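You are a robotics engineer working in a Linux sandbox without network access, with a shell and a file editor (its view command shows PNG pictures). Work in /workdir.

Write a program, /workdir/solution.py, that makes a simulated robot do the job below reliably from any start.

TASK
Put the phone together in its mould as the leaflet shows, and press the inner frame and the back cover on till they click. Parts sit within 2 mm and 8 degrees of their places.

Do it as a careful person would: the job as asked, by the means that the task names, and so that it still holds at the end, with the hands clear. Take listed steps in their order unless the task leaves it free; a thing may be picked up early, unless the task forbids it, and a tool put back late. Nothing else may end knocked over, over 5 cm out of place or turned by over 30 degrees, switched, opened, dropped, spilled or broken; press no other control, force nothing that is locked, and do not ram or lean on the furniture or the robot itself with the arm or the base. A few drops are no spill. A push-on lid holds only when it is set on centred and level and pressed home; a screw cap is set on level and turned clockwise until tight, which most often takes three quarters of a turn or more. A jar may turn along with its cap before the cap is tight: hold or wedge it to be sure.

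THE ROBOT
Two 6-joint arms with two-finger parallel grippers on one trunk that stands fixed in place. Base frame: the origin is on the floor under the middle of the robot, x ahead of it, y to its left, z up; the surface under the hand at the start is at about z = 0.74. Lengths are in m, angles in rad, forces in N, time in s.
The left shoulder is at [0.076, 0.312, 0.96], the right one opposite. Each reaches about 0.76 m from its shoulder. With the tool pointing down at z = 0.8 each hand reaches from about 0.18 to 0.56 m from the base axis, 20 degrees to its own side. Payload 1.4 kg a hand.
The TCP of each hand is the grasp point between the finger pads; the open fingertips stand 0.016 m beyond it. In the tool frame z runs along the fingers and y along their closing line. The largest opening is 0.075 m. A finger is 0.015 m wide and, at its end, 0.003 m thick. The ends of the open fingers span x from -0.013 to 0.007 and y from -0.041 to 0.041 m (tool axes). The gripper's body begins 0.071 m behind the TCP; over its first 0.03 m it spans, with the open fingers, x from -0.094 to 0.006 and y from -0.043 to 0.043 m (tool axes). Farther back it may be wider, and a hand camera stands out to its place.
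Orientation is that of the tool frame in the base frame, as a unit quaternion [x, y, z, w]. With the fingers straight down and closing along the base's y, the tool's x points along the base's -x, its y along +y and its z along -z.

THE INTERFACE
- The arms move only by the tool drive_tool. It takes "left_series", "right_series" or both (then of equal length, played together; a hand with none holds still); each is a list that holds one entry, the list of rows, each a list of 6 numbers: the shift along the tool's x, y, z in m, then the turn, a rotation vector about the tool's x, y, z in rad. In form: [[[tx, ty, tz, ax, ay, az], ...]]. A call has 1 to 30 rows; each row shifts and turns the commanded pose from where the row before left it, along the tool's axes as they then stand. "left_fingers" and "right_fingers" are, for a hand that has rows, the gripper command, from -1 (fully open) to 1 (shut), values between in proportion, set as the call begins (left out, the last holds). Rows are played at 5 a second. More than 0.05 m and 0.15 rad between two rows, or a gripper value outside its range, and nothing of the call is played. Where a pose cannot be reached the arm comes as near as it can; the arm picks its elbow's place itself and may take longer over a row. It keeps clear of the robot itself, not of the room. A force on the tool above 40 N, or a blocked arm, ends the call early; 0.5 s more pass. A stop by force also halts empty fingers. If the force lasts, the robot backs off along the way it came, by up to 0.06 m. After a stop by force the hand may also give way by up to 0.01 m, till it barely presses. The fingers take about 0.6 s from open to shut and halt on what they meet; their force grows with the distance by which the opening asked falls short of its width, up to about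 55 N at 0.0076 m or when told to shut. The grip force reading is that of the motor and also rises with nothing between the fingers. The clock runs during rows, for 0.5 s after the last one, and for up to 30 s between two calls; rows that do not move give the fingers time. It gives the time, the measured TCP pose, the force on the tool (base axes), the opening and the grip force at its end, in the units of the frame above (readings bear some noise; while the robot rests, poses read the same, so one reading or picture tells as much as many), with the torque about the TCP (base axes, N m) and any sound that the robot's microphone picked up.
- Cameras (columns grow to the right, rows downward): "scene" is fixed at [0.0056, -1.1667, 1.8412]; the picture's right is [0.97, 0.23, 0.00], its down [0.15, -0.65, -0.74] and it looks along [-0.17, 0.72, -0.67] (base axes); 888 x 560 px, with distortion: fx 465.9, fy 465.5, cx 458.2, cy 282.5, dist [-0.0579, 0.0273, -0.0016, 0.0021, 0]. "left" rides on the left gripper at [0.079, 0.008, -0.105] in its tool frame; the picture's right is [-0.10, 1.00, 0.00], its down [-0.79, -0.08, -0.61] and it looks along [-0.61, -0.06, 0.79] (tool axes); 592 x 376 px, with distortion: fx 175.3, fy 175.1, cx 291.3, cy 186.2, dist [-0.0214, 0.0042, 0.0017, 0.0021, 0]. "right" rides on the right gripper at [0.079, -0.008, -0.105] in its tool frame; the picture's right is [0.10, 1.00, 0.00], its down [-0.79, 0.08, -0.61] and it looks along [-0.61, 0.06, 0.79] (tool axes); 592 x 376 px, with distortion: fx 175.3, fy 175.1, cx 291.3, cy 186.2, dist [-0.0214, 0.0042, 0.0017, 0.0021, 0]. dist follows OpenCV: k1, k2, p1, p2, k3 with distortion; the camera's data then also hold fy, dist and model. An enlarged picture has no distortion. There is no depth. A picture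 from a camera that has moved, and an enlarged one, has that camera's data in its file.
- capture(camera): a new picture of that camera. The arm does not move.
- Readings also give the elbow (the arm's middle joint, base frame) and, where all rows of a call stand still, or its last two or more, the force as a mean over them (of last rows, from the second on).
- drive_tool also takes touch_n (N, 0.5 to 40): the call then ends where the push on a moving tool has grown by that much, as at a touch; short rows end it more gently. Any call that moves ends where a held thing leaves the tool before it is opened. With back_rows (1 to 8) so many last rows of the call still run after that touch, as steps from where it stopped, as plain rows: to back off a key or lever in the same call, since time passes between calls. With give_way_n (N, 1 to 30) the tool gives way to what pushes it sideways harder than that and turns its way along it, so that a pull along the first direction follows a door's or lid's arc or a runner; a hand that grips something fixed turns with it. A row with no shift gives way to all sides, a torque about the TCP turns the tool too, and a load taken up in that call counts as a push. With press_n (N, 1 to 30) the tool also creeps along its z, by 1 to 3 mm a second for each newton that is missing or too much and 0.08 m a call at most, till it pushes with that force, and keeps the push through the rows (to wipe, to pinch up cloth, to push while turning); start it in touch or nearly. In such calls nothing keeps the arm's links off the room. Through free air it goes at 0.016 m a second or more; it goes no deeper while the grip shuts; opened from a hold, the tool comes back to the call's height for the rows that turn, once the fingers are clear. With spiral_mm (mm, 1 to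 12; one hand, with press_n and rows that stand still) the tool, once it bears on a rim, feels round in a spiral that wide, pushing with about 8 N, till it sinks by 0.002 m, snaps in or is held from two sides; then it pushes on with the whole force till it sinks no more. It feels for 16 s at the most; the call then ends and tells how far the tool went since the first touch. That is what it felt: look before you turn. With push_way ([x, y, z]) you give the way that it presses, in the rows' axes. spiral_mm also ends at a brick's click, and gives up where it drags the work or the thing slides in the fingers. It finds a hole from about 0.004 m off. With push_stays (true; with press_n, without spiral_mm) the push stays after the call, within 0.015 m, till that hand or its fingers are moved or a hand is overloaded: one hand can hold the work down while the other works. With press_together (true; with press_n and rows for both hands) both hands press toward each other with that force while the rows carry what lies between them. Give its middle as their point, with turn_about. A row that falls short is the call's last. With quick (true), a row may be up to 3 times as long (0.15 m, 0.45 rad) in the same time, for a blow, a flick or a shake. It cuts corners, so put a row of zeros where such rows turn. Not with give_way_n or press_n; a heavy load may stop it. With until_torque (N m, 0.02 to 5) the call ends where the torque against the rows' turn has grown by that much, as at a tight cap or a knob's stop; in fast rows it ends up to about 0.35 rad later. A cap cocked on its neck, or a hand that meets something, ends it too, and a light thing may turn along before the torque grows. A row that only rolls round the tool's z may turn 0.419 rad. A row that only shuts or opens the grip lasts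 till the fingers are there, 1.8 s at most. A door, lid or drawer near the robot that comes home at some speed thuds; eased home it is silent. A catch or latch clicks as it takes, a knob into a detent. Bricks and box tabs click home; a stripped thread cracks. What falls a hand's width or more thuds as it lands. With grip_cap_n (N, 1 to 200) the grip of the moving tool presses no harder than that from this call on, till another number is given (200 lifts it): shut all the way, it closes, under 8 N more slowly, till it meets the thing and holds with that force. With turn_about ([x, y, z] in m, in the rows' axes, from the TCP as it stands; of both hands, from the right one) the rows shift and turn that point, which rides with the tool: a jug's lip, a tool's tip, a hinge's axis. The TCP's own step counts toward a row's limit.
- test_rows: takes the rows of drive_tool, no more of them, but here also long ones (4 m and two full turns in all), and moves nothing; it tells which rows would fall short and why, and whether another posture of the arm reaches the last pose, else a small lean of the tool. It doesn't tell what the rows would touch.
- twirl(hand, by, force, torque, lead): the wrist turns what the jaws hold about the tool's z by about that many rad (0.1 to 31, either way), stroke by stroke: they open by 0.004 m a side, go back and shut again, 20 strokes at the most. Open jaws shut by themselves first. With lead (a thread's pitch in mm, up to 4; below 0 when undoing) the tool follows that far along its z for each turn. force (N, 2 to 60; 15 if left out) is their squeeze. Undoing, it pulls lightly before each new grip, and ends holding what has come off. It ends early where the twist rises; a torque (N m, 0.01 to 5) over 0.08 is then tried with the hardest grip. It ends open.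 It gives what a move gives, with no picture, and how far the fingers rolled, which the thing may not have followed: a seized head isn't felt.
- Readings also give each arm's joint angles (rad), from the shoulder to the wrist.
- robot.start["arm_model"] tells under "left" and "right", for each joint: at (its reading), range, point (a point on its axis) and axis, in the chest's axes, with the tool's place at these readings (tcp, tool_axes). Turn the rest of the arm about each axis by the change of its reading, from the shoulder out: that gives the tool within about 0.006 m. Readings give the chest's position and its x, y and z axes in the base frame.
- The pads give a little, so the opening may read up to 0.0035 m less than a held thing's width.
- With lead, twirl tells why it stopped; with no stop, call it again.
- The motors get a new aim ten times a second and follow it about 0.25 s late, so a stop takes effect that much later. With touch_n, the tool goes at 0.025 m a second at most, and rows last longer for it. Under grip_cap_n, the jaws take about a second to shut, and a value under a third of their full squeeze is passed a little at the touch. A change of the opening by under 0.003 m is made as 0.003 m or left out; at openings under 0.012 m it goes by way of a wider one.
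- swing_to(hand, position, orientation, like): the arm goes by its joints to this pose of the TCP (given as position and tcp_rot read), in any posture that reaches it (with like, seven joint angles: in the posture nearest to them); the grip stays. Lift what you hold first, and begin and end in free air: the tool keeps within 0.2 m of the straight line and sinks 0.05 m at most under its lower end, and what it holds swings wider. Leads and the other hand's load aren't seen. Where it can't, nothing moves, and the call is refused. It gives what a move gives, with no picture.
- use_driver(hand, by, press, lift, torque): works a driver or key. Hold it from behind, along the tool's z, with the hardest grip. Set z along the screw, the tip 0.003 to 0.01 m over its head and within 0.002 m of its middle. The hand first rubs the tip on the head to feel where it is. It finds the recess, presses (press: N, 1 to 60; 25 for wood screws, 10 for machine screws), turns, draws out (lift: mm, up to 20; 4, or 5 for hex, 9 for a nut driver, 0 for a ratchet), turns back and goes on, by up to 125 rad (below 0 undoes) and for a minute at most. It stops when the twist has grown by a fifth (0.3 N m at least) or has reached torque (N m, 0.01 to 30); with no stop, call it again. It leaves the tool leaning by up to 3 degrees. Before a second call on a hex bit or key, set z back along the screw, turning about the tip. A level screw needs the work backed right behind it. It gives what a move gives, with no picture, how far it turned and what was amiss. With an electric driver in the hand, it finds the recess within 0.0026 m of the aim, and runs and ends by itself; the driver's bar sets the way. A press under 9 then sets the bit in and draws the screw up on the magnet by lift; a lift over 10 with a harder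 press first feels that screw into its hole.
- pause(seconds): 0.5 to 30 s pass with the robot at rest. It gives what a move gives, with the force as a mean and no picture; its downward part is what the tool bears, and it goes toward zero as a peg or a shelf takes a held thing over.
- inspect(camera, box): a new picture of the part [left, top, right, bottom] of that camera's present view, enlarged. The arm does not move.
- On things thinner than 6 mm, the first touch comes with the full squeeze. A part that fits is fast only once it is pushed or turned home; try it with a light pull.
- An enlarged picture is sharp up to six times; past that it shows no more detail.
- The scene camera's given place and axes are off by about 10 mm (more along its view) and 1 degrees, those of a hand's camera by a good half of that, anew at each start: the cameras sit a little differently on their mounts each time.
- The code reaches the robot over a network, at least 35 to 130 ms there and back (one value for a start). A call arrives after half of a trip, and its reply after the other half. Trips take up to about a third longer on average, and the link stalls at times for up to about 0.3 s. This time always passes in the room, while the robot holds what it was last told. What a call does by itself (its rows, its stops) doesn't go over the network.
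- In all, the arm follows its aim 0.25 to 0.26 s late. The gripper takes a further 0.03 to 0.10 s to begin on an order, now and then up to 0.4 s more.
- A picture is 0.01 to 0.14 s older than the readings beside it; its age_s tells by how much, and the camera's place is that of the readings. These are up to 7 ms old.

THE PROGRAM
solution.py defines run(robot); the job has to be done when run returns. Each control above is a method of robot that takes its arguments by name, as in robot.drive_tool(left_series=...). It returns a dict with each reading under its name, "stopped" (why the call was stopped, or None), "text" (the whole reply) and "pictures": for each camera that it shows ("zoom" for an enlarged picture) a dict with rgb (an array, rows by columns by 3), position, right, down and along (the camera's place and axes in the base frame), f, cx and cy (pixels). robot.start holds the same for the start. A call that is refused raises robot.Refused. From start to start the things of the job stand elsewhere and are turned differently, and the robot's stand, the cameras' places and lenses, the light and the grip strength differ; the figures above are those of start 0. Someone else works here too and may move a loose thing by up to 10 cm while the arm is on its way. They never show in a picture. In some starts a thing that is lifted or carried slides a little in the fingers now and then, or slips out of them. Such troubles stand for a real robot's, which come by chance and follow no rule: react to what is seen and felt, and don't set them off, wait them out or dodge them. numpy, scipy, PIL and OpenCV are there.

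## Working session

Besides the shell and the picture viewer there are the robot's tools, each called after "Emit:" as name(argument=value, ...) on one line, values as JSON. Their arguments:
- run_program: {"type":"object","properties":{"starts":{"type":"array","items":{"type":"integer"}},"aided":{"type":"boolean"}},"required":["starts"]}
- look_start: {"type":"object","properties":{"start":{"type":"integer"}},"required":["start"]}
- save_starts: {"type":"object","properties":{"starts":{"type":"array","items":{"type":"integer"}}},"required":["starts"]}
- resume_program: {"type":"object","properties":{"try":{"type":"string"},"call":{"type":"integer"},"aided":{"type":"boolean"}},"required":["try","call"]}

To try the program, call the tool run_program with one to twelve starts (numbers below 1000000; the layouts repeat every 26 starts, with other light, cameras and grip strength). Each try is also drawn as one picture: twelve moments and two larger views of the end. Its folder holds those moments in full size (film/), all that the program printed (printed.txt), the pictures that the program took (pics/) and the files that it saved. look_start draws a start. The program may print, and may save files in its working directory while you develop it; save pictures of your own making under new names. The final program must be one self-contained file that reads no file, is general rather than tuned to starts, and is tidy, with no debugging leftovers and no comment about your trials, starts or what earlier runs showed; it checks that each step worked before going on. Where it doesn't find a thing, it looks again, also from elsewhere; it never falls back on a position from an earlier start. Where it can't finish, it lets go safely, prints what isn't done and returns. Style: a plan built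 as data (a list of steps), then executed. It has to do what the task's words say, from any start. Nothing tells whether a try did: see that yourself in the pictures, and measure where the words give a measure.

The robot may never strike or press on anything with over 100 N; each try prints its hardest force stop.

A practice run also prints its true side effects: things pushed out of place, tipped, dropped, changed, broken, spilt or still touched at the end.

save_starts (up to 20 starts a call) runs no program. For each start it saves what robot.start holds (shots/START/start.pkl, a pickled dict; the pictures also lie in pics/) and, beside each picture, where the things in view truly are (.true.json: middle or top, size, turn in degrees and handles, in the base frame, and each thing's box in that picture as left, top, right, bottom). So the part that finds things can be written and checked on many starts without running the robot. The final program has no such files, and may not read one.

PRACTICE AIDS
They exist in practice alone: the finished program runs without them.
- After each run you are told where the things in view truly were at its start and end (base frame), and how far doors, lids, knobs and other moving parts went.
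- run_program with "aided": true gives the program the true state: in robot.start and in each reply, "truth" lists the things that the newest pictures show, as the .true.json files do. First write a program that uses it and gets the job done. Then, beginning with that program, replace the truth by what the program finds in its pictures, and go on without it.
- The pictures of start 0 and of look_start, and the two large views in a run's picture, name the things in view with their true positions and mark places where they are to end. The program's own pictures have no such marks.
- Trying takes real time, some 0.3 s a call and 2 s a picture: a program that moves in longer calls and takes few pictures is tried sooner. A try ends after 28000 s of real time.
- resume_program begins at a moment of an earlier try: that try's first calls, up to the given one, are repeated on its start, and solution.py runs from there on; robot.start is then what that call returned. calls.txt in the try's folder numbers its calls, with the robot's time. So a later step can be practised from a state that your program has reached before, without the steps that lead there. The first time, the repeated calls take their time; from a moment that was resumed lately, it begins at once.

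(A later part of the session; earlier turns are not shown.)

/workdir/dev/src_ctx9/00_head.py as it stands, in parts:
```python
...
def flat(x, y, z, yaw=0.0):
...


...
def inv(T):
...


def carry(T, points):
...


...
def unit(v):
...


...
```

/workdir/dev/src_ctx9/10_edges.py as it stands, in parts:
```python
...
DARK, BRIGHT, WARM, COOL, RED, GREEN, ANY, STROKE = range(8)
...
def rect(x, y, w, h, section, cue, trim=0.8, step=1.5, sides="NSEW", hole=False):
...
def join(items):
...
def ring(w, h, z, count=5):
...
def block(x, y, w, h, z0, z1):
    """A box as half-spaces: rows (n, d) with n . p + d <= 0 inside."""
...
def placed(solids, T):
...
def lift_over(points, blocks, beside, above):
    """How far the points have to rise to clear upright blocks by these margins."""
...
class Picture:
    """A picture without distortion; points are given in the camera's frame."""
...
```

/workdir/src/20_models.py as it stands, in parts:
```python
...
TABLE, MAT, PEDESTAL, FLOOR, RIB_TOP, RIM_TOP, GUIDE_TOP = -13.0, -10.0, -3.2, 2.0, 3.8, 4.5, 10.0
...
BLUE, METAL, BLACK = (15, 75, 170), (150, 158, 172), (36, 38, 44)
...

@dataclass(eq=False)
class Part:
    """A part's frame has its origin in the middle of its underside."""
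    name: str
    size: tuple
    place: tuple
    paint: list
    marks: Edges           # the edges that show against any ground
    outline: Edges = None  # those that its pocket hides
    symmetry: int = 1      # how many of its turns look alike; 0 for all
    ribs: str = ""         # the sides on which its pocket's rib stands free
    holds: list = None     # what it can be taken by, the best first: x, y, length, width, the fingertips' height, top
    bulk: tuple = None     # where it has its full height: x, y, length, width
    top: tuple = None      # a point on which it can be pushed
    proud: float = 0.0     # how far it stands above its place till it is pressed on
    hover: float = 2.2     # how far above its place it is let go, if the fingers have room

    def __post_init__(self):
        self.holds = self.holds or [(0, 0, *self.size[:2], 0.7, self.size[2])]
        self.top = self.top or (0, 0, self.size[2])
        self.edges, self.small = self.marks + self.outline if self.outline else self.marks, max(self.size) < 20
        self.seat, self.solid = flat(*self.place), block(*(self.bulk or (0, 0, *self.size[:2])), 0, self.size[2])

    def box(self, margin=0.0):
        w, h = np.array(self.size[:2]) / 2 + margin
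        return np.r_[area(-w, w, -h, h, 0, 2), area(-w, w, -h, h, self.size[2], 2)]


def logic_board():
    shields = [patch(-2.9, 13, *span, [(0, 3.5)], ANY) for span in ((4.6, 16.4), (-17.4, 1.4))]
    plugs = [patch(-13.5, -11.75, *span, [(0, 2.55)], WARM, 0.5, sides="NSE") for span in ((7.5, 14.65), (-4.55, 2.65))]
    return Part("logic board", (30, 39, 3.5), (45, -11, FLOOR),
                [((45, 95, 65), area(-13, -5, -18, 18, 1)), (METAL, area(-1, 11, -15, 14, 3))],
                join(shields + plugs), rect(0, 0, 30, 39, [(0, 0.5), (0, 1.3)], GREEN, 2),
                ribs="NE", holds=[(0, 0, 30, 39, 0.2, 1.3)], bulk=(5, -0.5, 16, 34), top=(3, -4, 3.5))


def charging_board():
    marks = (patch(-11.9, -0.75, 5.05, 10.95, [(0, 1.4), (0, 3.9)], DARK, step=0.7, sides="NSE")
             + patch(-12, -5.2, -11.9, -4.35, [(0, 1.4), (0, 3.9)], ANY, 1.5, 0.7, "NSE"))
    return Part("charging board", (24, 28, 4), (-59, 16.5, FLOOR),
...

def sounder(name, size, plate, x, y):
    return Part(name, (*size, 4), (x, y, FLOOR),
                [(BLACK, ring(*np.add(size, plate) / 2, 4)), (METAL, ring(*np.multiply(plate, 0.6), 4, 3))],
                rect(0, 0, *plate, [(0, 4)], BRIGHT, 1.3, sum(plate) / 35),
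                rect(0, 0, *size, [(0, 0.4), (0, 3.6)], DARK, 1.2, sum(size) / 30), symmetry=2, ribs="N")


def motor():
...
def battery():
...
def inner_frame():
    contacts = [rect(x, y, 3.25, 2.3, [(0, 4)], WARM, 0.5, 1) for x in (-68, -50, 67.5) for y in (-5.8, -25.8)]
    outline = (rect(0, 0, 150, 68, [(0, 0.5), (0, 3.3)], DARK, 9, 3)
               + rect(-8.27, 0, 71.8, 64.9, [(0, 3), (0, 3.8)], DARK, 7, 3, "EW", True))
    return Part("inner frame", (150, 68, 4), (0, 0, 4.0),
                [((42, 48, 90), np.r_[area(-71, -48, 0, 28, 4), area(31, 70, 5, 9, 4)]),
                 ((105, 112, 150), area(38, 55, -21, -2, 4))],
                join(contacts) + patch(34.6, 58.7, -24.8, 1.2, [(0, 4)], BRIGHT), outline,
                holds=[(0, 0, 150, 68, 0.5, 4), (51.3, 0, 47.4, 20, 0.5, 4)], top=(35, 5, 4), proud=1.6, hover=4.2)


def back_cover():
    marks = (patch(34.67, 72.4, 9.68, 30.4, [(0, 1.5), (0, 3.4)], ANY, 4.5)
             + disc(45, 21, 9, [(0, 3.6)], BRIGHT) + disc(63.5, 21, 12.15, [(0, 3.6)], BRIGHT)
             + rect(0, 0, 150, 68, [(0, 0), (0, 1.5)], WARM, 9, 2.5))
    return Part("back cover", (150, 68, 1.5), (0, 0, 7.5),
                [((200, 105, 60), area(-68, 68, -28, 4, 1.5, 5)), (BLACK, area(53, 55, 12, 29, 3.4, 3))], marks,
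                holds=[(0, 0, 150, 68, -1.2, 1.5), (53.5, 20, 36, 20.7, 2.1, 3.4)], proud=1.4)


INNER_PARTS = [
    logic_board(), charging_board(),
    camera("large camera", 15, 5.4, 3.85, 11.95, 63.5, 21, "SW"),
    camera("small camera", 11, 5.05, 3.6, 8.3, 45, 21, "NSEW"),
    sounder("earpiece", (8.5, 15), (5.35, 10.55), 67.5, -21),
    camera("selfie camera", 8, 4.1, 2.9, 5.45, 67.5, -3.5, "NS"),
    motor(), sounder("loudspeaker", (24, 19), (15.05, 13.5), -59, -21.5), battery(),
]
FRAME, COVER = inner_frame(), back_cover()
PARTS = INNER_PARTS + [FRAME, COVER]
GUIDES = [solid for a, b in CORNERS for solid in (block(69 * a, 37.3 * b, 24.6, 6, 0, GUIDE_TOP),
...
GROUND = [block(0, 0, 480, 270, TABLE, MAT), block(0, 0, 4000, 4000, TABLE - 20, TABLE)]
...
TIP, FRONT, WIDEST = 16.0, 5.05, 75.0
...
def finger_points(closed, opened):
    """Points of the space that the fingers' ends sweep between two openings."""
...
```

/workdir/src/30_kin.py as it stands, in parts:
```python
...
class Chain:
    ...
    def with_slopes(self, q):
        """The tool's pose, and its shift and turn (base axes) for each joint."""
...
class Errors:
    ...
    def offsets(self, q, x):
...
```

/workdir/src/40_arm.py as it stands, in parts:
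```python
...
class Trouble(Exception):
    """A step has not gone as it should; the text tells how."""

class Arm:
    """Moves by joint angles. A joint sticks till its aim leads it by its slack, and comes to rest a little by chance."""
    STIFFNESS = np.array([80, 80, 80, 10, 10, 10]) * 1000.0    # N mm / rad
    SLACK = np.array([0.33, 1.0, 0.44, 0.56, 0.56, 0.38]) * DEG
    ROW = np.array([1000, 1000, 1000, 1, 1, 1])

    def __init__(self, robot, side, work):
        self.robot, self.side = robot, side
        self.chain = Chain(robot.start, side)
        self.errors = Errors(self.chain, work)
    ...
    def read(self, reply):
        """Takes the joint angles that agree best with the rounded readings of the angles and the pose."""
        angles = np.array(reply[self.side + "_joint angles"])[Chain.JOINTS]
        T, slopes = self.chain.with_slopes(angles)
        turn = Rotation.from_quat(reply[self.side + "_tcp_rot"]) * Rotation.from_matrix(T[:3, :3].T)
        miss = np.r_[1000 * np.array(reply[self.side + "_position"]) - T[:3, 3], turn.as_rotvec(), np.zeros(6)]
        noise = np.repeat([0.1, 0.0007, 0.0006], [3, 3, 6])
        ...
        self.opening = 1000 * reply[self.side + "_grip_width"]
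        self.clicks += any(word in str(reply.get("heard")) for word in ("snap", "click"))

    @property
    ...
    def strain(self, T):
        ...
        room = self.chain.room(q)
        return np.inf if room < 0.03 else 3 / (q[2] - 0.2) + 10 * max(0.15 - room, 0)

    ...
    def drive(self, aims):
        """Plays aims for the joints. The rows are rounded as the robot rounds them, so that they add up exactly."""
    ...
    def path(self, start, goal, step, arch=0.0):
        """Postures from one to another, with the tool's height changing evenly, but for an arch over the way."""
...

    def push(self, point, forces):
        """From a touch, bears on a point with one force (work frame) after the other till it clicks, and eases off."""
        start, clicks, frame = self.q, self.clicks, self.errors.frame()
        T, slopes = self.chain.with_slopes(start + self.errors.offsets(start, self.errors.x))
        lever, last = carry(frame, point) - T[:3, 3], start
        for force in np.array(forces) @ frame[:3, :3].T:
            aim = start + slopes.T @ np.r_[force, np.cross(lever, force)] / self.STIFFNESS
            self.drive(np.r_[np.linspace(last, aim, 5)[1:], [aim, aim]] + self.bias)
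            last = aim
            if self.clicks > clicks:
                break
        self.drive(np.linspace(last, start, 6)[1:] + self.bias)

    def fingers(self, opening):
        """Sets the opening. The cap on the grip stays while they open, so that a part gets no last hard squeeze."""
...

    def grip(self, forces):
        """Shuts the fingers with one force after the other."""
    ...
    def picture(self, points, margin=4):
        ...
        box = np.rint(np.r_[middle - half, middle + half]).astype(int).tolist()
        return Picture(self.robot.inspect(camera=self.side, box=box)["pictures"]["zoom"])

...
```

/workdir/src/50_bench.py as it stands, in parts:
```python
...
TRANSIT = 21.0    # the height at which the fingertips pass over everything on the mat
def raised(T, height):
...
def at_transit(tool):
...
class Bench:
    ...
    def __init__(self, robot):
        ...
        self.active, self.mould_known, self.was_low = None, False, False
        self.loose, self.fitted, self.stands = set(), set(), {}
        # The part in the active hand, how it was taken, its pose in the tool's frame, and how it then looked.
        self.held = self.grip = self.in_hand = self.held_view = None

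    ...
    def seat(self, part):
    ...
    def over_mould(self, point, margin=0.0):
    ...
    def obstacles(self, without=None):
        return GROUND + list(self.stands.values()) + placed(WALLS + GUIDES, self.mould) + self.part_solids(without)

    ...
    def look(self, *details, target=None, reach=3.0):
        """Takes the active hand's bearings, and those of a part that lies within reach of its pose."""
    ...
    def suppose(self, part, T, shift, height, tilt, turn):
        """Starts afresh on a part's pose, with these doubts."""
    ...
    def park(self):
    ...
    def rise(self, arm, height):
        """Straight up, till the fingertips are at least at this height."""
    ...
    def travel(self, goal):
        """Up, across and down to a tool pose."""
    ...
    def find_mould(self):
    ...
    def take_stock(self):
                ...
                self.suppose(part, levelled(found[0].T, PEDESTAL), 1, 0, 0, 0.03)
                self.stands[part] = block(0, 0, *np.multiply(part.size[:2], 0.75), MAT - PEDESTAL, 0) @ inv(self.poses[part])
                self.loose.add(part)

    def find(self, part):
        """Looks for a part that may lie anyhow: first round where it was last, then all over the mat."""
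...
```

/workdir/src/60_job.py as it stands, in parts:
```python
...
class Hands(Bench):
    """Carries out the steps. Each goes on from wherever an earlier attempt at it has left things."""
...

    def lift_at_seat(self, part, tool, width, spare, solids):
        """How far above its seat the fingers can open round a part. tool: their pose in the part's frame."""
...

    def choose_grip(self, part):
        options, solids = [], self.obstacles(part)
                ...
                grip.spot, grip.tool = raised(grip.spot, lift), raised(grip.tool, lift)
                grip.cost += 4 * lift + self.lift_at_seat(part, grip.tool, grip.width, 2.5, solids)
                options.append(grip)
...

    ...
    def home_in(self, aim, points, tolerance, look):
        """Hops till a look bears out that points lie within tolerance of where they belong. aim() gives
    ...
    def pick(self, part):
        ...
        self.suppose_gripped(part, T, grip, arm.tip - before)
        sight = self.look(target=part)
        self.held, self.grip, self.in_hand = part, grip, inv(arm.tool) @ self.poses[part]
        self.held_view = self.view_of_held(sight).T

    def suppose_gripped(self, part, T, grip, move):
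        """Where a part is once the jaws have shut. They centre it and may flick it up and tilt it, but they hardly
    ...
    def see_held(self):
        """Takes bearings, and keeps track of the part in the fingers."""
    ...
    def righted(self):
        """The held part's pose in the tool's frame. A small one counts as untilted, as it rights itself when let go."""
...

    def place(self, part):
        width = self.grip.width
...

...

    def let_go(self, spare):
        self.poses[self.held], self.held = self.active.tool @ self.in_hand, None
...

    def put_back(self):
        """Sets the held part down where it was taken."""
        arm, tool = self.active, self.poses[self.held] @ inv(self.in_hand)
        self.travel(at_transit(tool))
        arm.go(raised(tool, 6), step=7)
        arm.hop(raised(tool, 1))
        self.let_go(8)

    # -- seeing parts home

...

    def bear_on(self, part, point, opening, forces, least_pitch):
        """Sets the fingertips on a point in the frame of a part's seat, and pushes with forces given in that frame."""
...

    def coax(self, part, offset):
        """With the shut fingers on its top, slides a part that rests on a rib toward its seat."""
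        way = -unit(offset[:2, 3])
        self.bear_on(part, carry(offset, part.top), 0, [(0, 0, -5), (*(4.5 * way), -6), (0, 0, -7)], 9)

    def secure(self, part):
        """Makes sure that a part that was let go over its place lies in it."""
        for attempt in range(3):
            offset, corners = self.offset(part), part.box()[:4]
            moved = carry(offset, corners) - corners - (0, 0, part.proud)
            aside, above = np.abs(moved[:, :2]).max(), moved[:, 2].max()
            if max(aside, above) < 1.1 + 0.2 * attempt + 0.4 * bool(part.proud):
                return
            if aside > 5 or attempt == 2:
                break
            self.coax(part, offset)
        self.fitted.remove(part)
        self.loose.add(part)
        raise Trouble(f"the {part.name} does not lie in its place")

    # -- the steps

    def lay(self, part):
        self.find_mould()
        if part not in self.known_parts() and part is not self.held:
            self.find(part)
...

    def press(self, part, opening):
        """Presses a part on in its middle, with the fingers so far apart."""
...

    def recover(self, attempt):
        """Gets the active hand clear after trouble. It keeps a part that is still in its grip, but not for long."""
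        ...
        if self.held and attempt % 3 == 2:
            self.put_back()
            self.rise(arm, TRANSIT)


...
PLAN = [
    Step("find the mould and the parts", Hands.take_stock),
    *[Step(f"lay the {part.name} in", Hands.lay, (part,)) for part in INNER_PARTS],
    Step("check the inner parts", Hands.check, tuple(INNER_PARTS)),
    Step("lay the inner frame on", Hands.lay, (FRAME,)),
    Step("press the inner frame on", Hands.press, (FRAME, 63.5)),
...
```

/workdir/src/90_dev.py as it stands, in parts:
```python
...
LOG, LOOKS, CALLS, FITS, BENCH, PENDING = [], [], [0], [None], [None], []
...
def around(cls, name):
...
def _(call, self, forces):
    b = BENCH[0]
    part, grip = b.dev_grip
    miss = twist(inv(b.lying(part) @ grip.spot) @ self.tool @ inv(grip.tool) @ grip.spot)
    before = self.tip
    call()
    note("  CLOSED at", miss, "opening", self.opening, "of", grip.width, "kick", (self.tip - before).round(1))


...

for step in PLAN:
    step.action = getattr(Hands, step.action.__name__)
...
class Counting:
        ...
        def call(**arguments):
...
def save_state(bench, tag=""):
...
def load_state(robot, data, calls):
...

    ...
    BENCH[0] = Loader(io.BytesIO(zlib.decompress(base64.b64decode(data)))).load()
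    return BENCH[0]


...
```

```bash
cd /workdir && cat > dev/ed.py <<'E'
def sub(f,a,b):
    f='/workdir/src/'+f if '/' not in f else f
    s=open(f).read();assert s.count(a)==1,(f,a,s.count(a));open(f,'w').write(s.replace(a,b))
def between(f,a,b,new):
    f='/workdir/src/'+f
    s=open(f).read();i=s.index(a);j=s.index(b,i) if b else len(s);open(f,'w').write(s[:i]+new+s[j:])
E
python3 - <<'E'
import sys;sys.path.insert(0,'dev')
from ed import *
sub('20_models.py','''    hover: float = 2.2     # how far above its place it is let go, if the fingers have room
''','''    hover: float = 2.2     # how far above its place it is let go, if the fingers have room
    shy: tuple = (0, 0)    # the side of its place on which it is least likely to catch on something
''')
sub('20_models.py','top=(35, 5, 4), proud=1.6, hover=4.2)','top=(35, 5, 4), proud=1.3, hover=4.2,\n                shy=(-0.7, -0.7))')
sub('20_models.py','(53.5, 20, 36, 20.7, 2.1, 3.4)], proud=1.4)','(53.5, 20, 36, 20.7, 1.8, 3.5)], proud=1.3)')
sub('20_models.py','''    return Part(name, (*size, 4), (x, y, FLOOR),
                [(BLACK, ring(*np.add(size, plate) / 2, 4)), (METAL, ring(*np.multiply(plate, 0.6), 4, 3))],
                rect(0, 0, *plate, [(0, 4)], BRIGHT, 1.3, sum(plate) / 35),
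                rect(0, 0, *size, [(0, 0.4), (0, 3.6)], DARK, 1.2, sum(size) / 30), symmetry=2, ribs="N")''',
'''    return Part(name, (*size, height), (x, y, FLOOR),
                [(BLACK, ring(*np.add(size, plate) / 2, height)), (METAL, ring(*np.multiply(plate, 0.6), height, 3))],
                rect(0, 0, *plate, [(0, height)], BRIGHT, 1.3, sum(plate) / 35),
                rect(0, 0, *size, [(0, 0.4), (0, height - 0.4)], DARK, 1.2, sum(size) / 30), symmetry=2, ribs="N")''')
sub('20_models.py','def sounder(name, size, plate, x, y):','def sounder(name, size, height, plate, x, y):')
sub('20_models.py','''INNER_PARTS = [
''','''LOUDSPEAKER = sounder("loudspeaker", (24, 19), 4.4, (15.05, 13.5), -59, -21.5)
INNER_PARTS = [
''')
sub('20_models.py','sounder("earpiece", (8.5, 15), (5.35','sounder("earpiece", (8.5, 15), 4, (5.35')
sub('20_models.py','motor(), sounder("loudspeaker", (24, 19), (15.05, 13.5), -59, -21.5), battery(),','motor(), LOUDSPEAKER, battery(),')
sub('20_models.py','''FRAME, COVER = inner_frame(), back_cover()
PARTS = INNER_PARTS + [FRAME, COVER]''','''FRAME, COVER = LIDS = [inner_frame(), back_cover()]
PARTS = INNER_PARTS + LIDS''')
sub('40_arm.py','''class Arm:
''','''class Setback(Trouble):
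    """The inner frame or the back cover has to come off again."""


class Arm:
''')
sub('40_arm.py','''        self.clicks += any(word in str(reply.get("heard")) for word in ("snap", "click"))
''','''        self.listen(reply)

    def listen(self, reply):
        """Counts the catches that have snapped in, less those that have popped out."""
        heard = str(reply.get("heard"))
        self.clicks += heard.count("snap") - heard.count("pop")
''')
sub('40_arm.py','''        return Picture(self.robot.inspect(camera=self.side, box=box)["pictures"]["zoom"])''','''        reply = self.robot.inspect(camera=self.side, box=box)
        self.listen(reply)
        return Picture(reply["pictures"]["zoom"])''')
sub('40_arm.py','3 / (q[2] - 0.2) + 10 * max(0.15 - room, 0)','3 / (q[2] - 0.2) + 50 * max(0.85 - q[2], 0) + 10 * max(0.15 - room, 0)')
between('40_arm.py','    def push(','    def fingers','''    def push(self, point, forces):
        """From a touch, bears on a point with one force (work frame) after the other. A click skips to the last force."""
        start, clicks, frame = self.q, self.clicks, self.errors.frame()
        T, slopes = self.chain.with_slopes(start + self.errors.offsets(start, self.errors.x))
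        lever, last = carry(frame, point) - T[:3, 3], start
        for index, force in enumerate(np.array(forces) @ frame[:3, :3].T, 1):
            if self.clicks == clicks or index == len(forces):
                aim = start + slopes.T @ np.r_[force, np.cross(lever, force)] / self.STIFFNESS
                self.drive(np.r_[np.linspace(last, aim, 5)[1:], [aim, aim]] + self.bias)
                last = aim

''')
sub('50_bench.py','''        self.loose, self.fitted, self.stands = set(), set(), {}
''','''        self.loose, self.fitted, self.stands, self.setbacks = set(), set(), {}, 0
''')
sub('50_bench.py','''        return GROUND + list(self.stands.values()) + placed(''','''        stands = [block(0, 0, *np.multiply(part.size[:2], 0.75), MAT - PEDESTAL, 0) @ inv(T) for part, T in self.stands.items()]
        return GROUND + stands + placed(''')
sub('50_bench.py','''                self.stands[part] = block(0, 0, *np.multiply(part.size[:2], 0.75), MAT - PEDESTAL, 0) @ inv(self.poses[part])
''','''                self.stands[part] = self.poses[part]
''')
between('60_job.py','    def lift_at_seat','    def choose_grip','''    def lift_at(self, T, tool, width, spare, solids):
        """How far above a pose the fingers can open round a part. tool: their pose in the part's frame."""
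        points = finger_points(width, min(width + spare, WIDEST))
        return lift_over(carry(T @ tool, points), solids, 0.6, 0.6)

''')
sub('60_job.py','self.lift_at_seat(part, grip.tool, grip.width, 2.5, solids)','max(self.lift_at(self.seat(part), grip.tool, grip.width, 2.5, solids), part.hover)')
sub('60_job.py','''        sight = self.look(target=part)
        self.held, self.grip''','''        sight = self.look(target=part)
        too_high = (inv(self.poses[part] @ grip.spot) @ arm.tool @ tips)[2, 3]
        if not part.small and not -2 < too_high < grip.depth - 0.45:
            raise Trouble(f"the fingers have a poor hold on the {part.name}")
        self.held, self.grip''')
between('60_job.py','    def place(','    def let_go','''    def set_down(self, target, hover, tolerance):
        """Lets the held part go as low over the pose target() as the fingers allow, but no lower than hover."""
        part, width = self.held, self.grip.width
        self.travel(at_transit(target() @ inv(self.righted())))
        self.see_held()

        def lift(spare=2.5):
            return max(self.lift_at(target(), inv(self.righted()), width, spare, self.obstacles(part)), hover)
        self.home_in(lambda: (raised(target(), lift() + 0.3), self.righted()), part.box()[:4], tolerance, self.see_held)
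        self.let_go(next((spare for spare in (8, 5) if lift(spare + 2) <= lift()), 2))

    def place(self, part):
        self.set_down(lambda: self.seat(part), part.hover, (0.8, 0.8, 1.3) if part.proud else (0.45, 0.45, 1.0))
        self.fitted.add(part)

''')
between('60_job.py','    def put_back(','    # -- seeing parts home','''    def put_back(self):
        """Sets the held part down on its stand or, if that is not known, where it was taken."""
        T = self.stands.get(self.held, self.poses[self.held])
        self.set_down(lambda: T, 0.7, (1, 1, 1.2))
        self.rise(self.active, TRANSIT)

''')
between('60_job.py','    def coax(','    # -- the steps','''    def coax(self, part, offset):
        """With the shut fingers on its top, slides a part that rests on something toward its seat."""
        way = unit(part.shy - offset[:2, 3])
        self.bear_on(part, carry(offset, part.top), 0, [(0, 0, -5), (*(4.5 * way), -6), (0, 0, -7), (0, 0, 1)], 9)

    def secure(self, part):
        """Makes sure that a part that was let go over its place lies in it."""
        for attempt in range(3):
            offset, corners = self.offset(part), part.box()[:4]
            moved = carry(offset, corners) - corners - (0, 0, part.proud)
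            aside, above = np.abs(moved[:, :2]).max(), moved[:, 2].max()
            limits = np.array((1.5, 0.7 + 0.25 * self.setbacks) if part.proud else (1.1, 1.1)) * (1 + 0.12 * attempt)
            if ((aside, above) < limits).all():
                return
            if aside > 5 or attempt == 2:
                break
            self.coax(part, offset)
        self.fitted.remove(part)
        self.loose.add(part)
        raise (Setback if part is FRAME else Trouble)(f"the {part.name} does not lie in its place")

    def latched(self, lid):
        return sum(arm.clicks for arm in self.arms) > LIDS.index(lid)

''')
between('60_job.py','    def press(','    def recover','''    def nudge(self, part, way):
        """Slides a part within the play of its pocket."""
        self.find_mould()
        way = unit(np.array(way))
        for attempt in range(3):
            offset = self.offset(part)
            if offset[:2, 3] @ way > 0.4 - 0.15 * attempt:
                return
            self.bear_on(part, carry(offset, part.top), 0, [(0, 0, -4), (*(4.5 * way), -5), (*(2 * way), 5)], 9)
        self.secure(part)

    def press(self, lid, opening):
        """Presses the frame or the cover on in its middle, with the fingers so far apart."""
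        self.find_mould()
        for attempt in range(3):
            if attempt or lid not in self.fitted:
                self.lay(lid)
            self.bear_on(lid, (0, 0, lid.size[2] + lid.proud), opening, [(0, 0, -force) for force in (16, 24, 30, 34, 0)], 0)
            if self.latched(lid):
                return
            if lid is COVER and not self.latched(FRAME):
                break
        raise Setback(f"the {lid.name} does not hold")

    def take_off(self, lid):
        """Takes the frame or the cover out of the mould, if it lies there."""
        self.find_mould()
        for part in self.fitted.intersection(LIDS):
            if not self.latched(part):
                self.suppose(part, raised(self.seat(part), part.proud), 1, 0.5, 0.01, 0.01)
                self.fitted.remove(part)
                self.loose.add(part)
        if lid not in self.loose and lid is not self.held:
            self.find(lid)
        if lid in self.loose and self.over_mould(self.poses[lid][:3, 3]):
            self.pick(lid)
        if lid is self.held:
            self.put_back()
            self.find(lid)

    def finish(self):
        self.park()
        if not self.latched(COVER):
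            raise Setback("the phone has come open again")

''')
sub('60_job.py','''            self.put_back()
            self.rise(arm, TRANSIT)
''','''            self.put_back()
''')
between('60_job.py','@dataclass\nclass Step',None,'''@dataclass
class Step:
    text: str
    action: object
    arguments: tuple = ()
    unless: Part = FRAME    # the step is left out once this has latched


FILLING = [
    Step("find the mould and the parts", Hands.take_stock),
    *[Step(f"lay the {part.name} in", Hands.lay, (part,)) for part in INNER_PARTS],
]
CLOSING = [
    Step("check the inner parts", Hands.check, tuple(INNER_PARTS)),
    Step("nudge the loudspeaker clear of the frame's corner", Hands.nudge, (LOUDSPEAKER, (1, 1))),
    Step("lay the inner frame on", Hands.lay, (FRAME,)),
    Step("press the inner frame on", Hands.press, (FRAME, 63.5)),
    Step("lay the back cover on", Hands.lay, (COVER,), COVER),
    Step("press the back cover on", Hands.press, (COVER, 0), COVER),
    Step("take the hands away", Hands.finish, (), None),
]
REOPENING = [Step(f"take the {lid.name} off again", Hands.take_off, (lid,), lid) for lid in (COVER, FRAME)]
ATTEMPTS, SETBACKS = 9, 4


def trouble_with(robot, action, *arguments):
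    """Does something, and returns what went wrong with it, if anything."""
    try:
        action(*arguments)
    except (Trouble, robot.Refused, np.linalg.LinAlgError) as trouble:
        print("Trouble:", trouble)
        return trouble
    return None


def execute(robot, hands, plan):
    """Works through a plan, and returns the steps that could not be done."""
    attempt = 0
    while plan and attempt < ATTEMPTS:
        step = plan[0]
        needed = not (step.unless and hands.latched(step.unless))
        trouble = trouble_with(robot, step.action, hands, *step.arguments) if needed else None
        if trouble is None:
            plan, attempt = plan[1:], 0
        elif isinstance(trouble, Setback) and hands.setbacks < SETBACKS:
            plan, attempt = REOPENING + CLOSING, 0
            hands.setbacks += 1
        else:
            trouble_with(robot, hands.recover, attempt)
            attempt += 1
    return plan


def run(robot):
    hands = Hands(robot)
    for arm in hands.arms:
        hands.active = arm
        trouble_with(robot, hands.park)
    left = execute(robot, hands, FILLING + CLOSING)
    if hands.held and trouble_with(robot, hands.put_back) and hands.held:
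        trouble_with(robot, hands.let_go, 8)
    trouble_with(robot, hands.park)
    print("Not done: " + "; ".join(step.text for step in left) if left else "The phone is put together.")
''')
sub('90_dev.py','for step in PLAN:','''@around(Hands, "nudge")
def _(call, self, part, way):
    save_state(self, "nudge")
    return call()


@around(Hands, "take_off")
def _(call, self, part):
    save_state(self, "take off " + part.name)
    return call()


for step in FILLING + CLOSING + REOPENING:''')
sub('90_dev.py','''    return BENCH[0]
''','''    b = BENCH[0]
    if not hasattr(b, "setbacks"):
        b.setbacks = 0
        b.stands = {p: flat(-(s[0, 3] - s[1, 3]) / 2 * s[0, 0] - (s[2, 3] - s[3, 3]) / 2 * s[2, 0], -(s[0, 3] - s[1, 3]) / 2 * s[0, 1] - (s[2, 3] - s[3, 3]) / 2 * s[2, 1], PEDESTAL, np.arctan2(s[0, 1], s[0, 0])) for p, s in b.stands.items()}
    return b
''')
E
cat dev/plan.py; python3 dev/build.py
```

```text
"""offline test of the grip planner on the true layouts"""
from common import *
import json
class R:
    def swing_to(s,**k): return s.start
P=dict(zip([p.name for p in INNER_PARTS+[FRAME,COVER]],[(150,-55,3),(-140,-55,-4),(140,5,6),(200,5,-2),(205,-80,-4),(205,-40,3),(-140,5,0),(-200,-55,6),(0,108,3),(-148,105,0),(148,105,0)]))
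L={4:(393,-65,-90),8:(393,-15,-90),24:(443,-65,-90),17:(443,-15,-90),0:(443,85,-90),2:(443,135,-90),9:(493,-15,-90),20:(493,35,-90),6:(493,85,-90),18:(493,135,-90),3:(430,338,-45)}
for s in ([int(a) for a in sys.argv[1:]] or L):
    r=R();r.start=pickle.load(open(f'shots/{s}/start.pkl','rb'));x,y,a=L[s]
    W=flat(x,y,753,a*DEG)@pose((0,20,0))
    Bench.find_mats=lambda self:[W]
    b=Hands(r);b.belief.put('mould',flat(0,-20,0),np.zeros(6));b.mould_known=True
    for p in INNER_PARTS+[FRAME,COVER]:
        u,v,w=P[p.name];b.suppose(p,flat(u,v-20,PEDESTAL,w*DEG),1,0,0,0);b.loose.add(p);b.stands[p]=block(0,0,*np.multiply(p.size[:2],.75),MAT-PEDESTAL,0)@inv(b.poses[p])
    print('start',s,L[s])
    for p in INNER_PARTS+[FRAME,COVER]:
        t=time.time()
        try:
            g=b.choose_grip(p);lean=twist(inv(g.spot)@g.tool@DOWN)*D6
            rooms=[g.arm.errors.posture(T@g.tool)[2] for T in (b.lying(p),b.seat(p)) for h in (0,15)]
            print('  %-15s %s q%4.0f xy %5.1f %5.1f z %.1f roll %2.0f pitch %3.0f hover %.1f cost %.1f elbow %.2f %.2f cpu %.1f'%(p.name,g.arm.side[0],yaw_of(g.spot)/DEG,*g.spot[:3,3],lean[3],-lean[4],b.lift_at_seat(p,g.tool,g.width,2.5,b.obstacles(p)),g.cost,min(rooms[:2]),min(rooms[2:]),time.time()-t))
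            b.active=g.arm
        except Trouble as e: print('  ',e,time.time()-t)
        b.loose.discard(p);b.fitted.add(p)
94403
```

```bash
cd /workdir; ls; wc -l src/*.py; ls exp dev; ls runs | tail -20
```

```text
dev
exp
pics
runs
shots
solution.py
src
src_v1
start0
   73 src/00_head.py
  360 src/10_edges.py
  199 src/20_models.py
  143 src/30_kin.py
  210 src/40_arm.py
  354 src/50_bench.py
  399 src/60_job.py
  344 src/90_dev.py
 2082 total
dev:
build.py
common.py
crop.py
ed.py
ex_a.py
exhead.py
exhead2.py
f0.py
f1.py
fingT.pkl
geo0.py
geo1.py
geo2.py
geo3.py
geo4.py
h1.py
h2.py
hp.py
hp2.py
j1.py
j10.py
j11.py
j12.py
j13.py
j2.py
j3.py
j4.py
j5.py
j6.py
j7.py
j8.py
j9.py
k1.py
k2.py
k3.py
k4.py
k5.py
k6.py
k7.py
k8.py
k9.py
k9_104.pkl
k9_116.pkl
k9b.py
k9c.py
kin.py
l1.py
l2.py
m1.py
m2.py
m3.py
m4.py
m5.py
m6.py
mont.py
p0.py
p1.py
p2.py
p3.py
plan.py
poses0.pkl
poses1.pkl
poses2.pkl
poses3.pkl
poses4.pkl
reach.py
refine.py
rel.py
rel2.py
src_ctx2
src_ctx6
src_ctx8a
src_ctx9
t1.py
t10.py
t2.py
t3.py
t4.py
t5.py
t6.py
t7.py
t8.py
t9.py
v.py
w.py

exp:
cont.py
e1.py
e2.py
e3.py
e4.py
e5.py
e6.py
pop.py
rest.py
squeeze.py
touch.py
truth.py
029_start104
029_start107
029_start108
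029_start113
029_start116
029_start119
029_start122
029_start124
030_start108
031_start107
032_start107
033_start107
034_start107
035_start108
036_start119
037_start119
038_start119
039_start119
040_start119
041_start119
```

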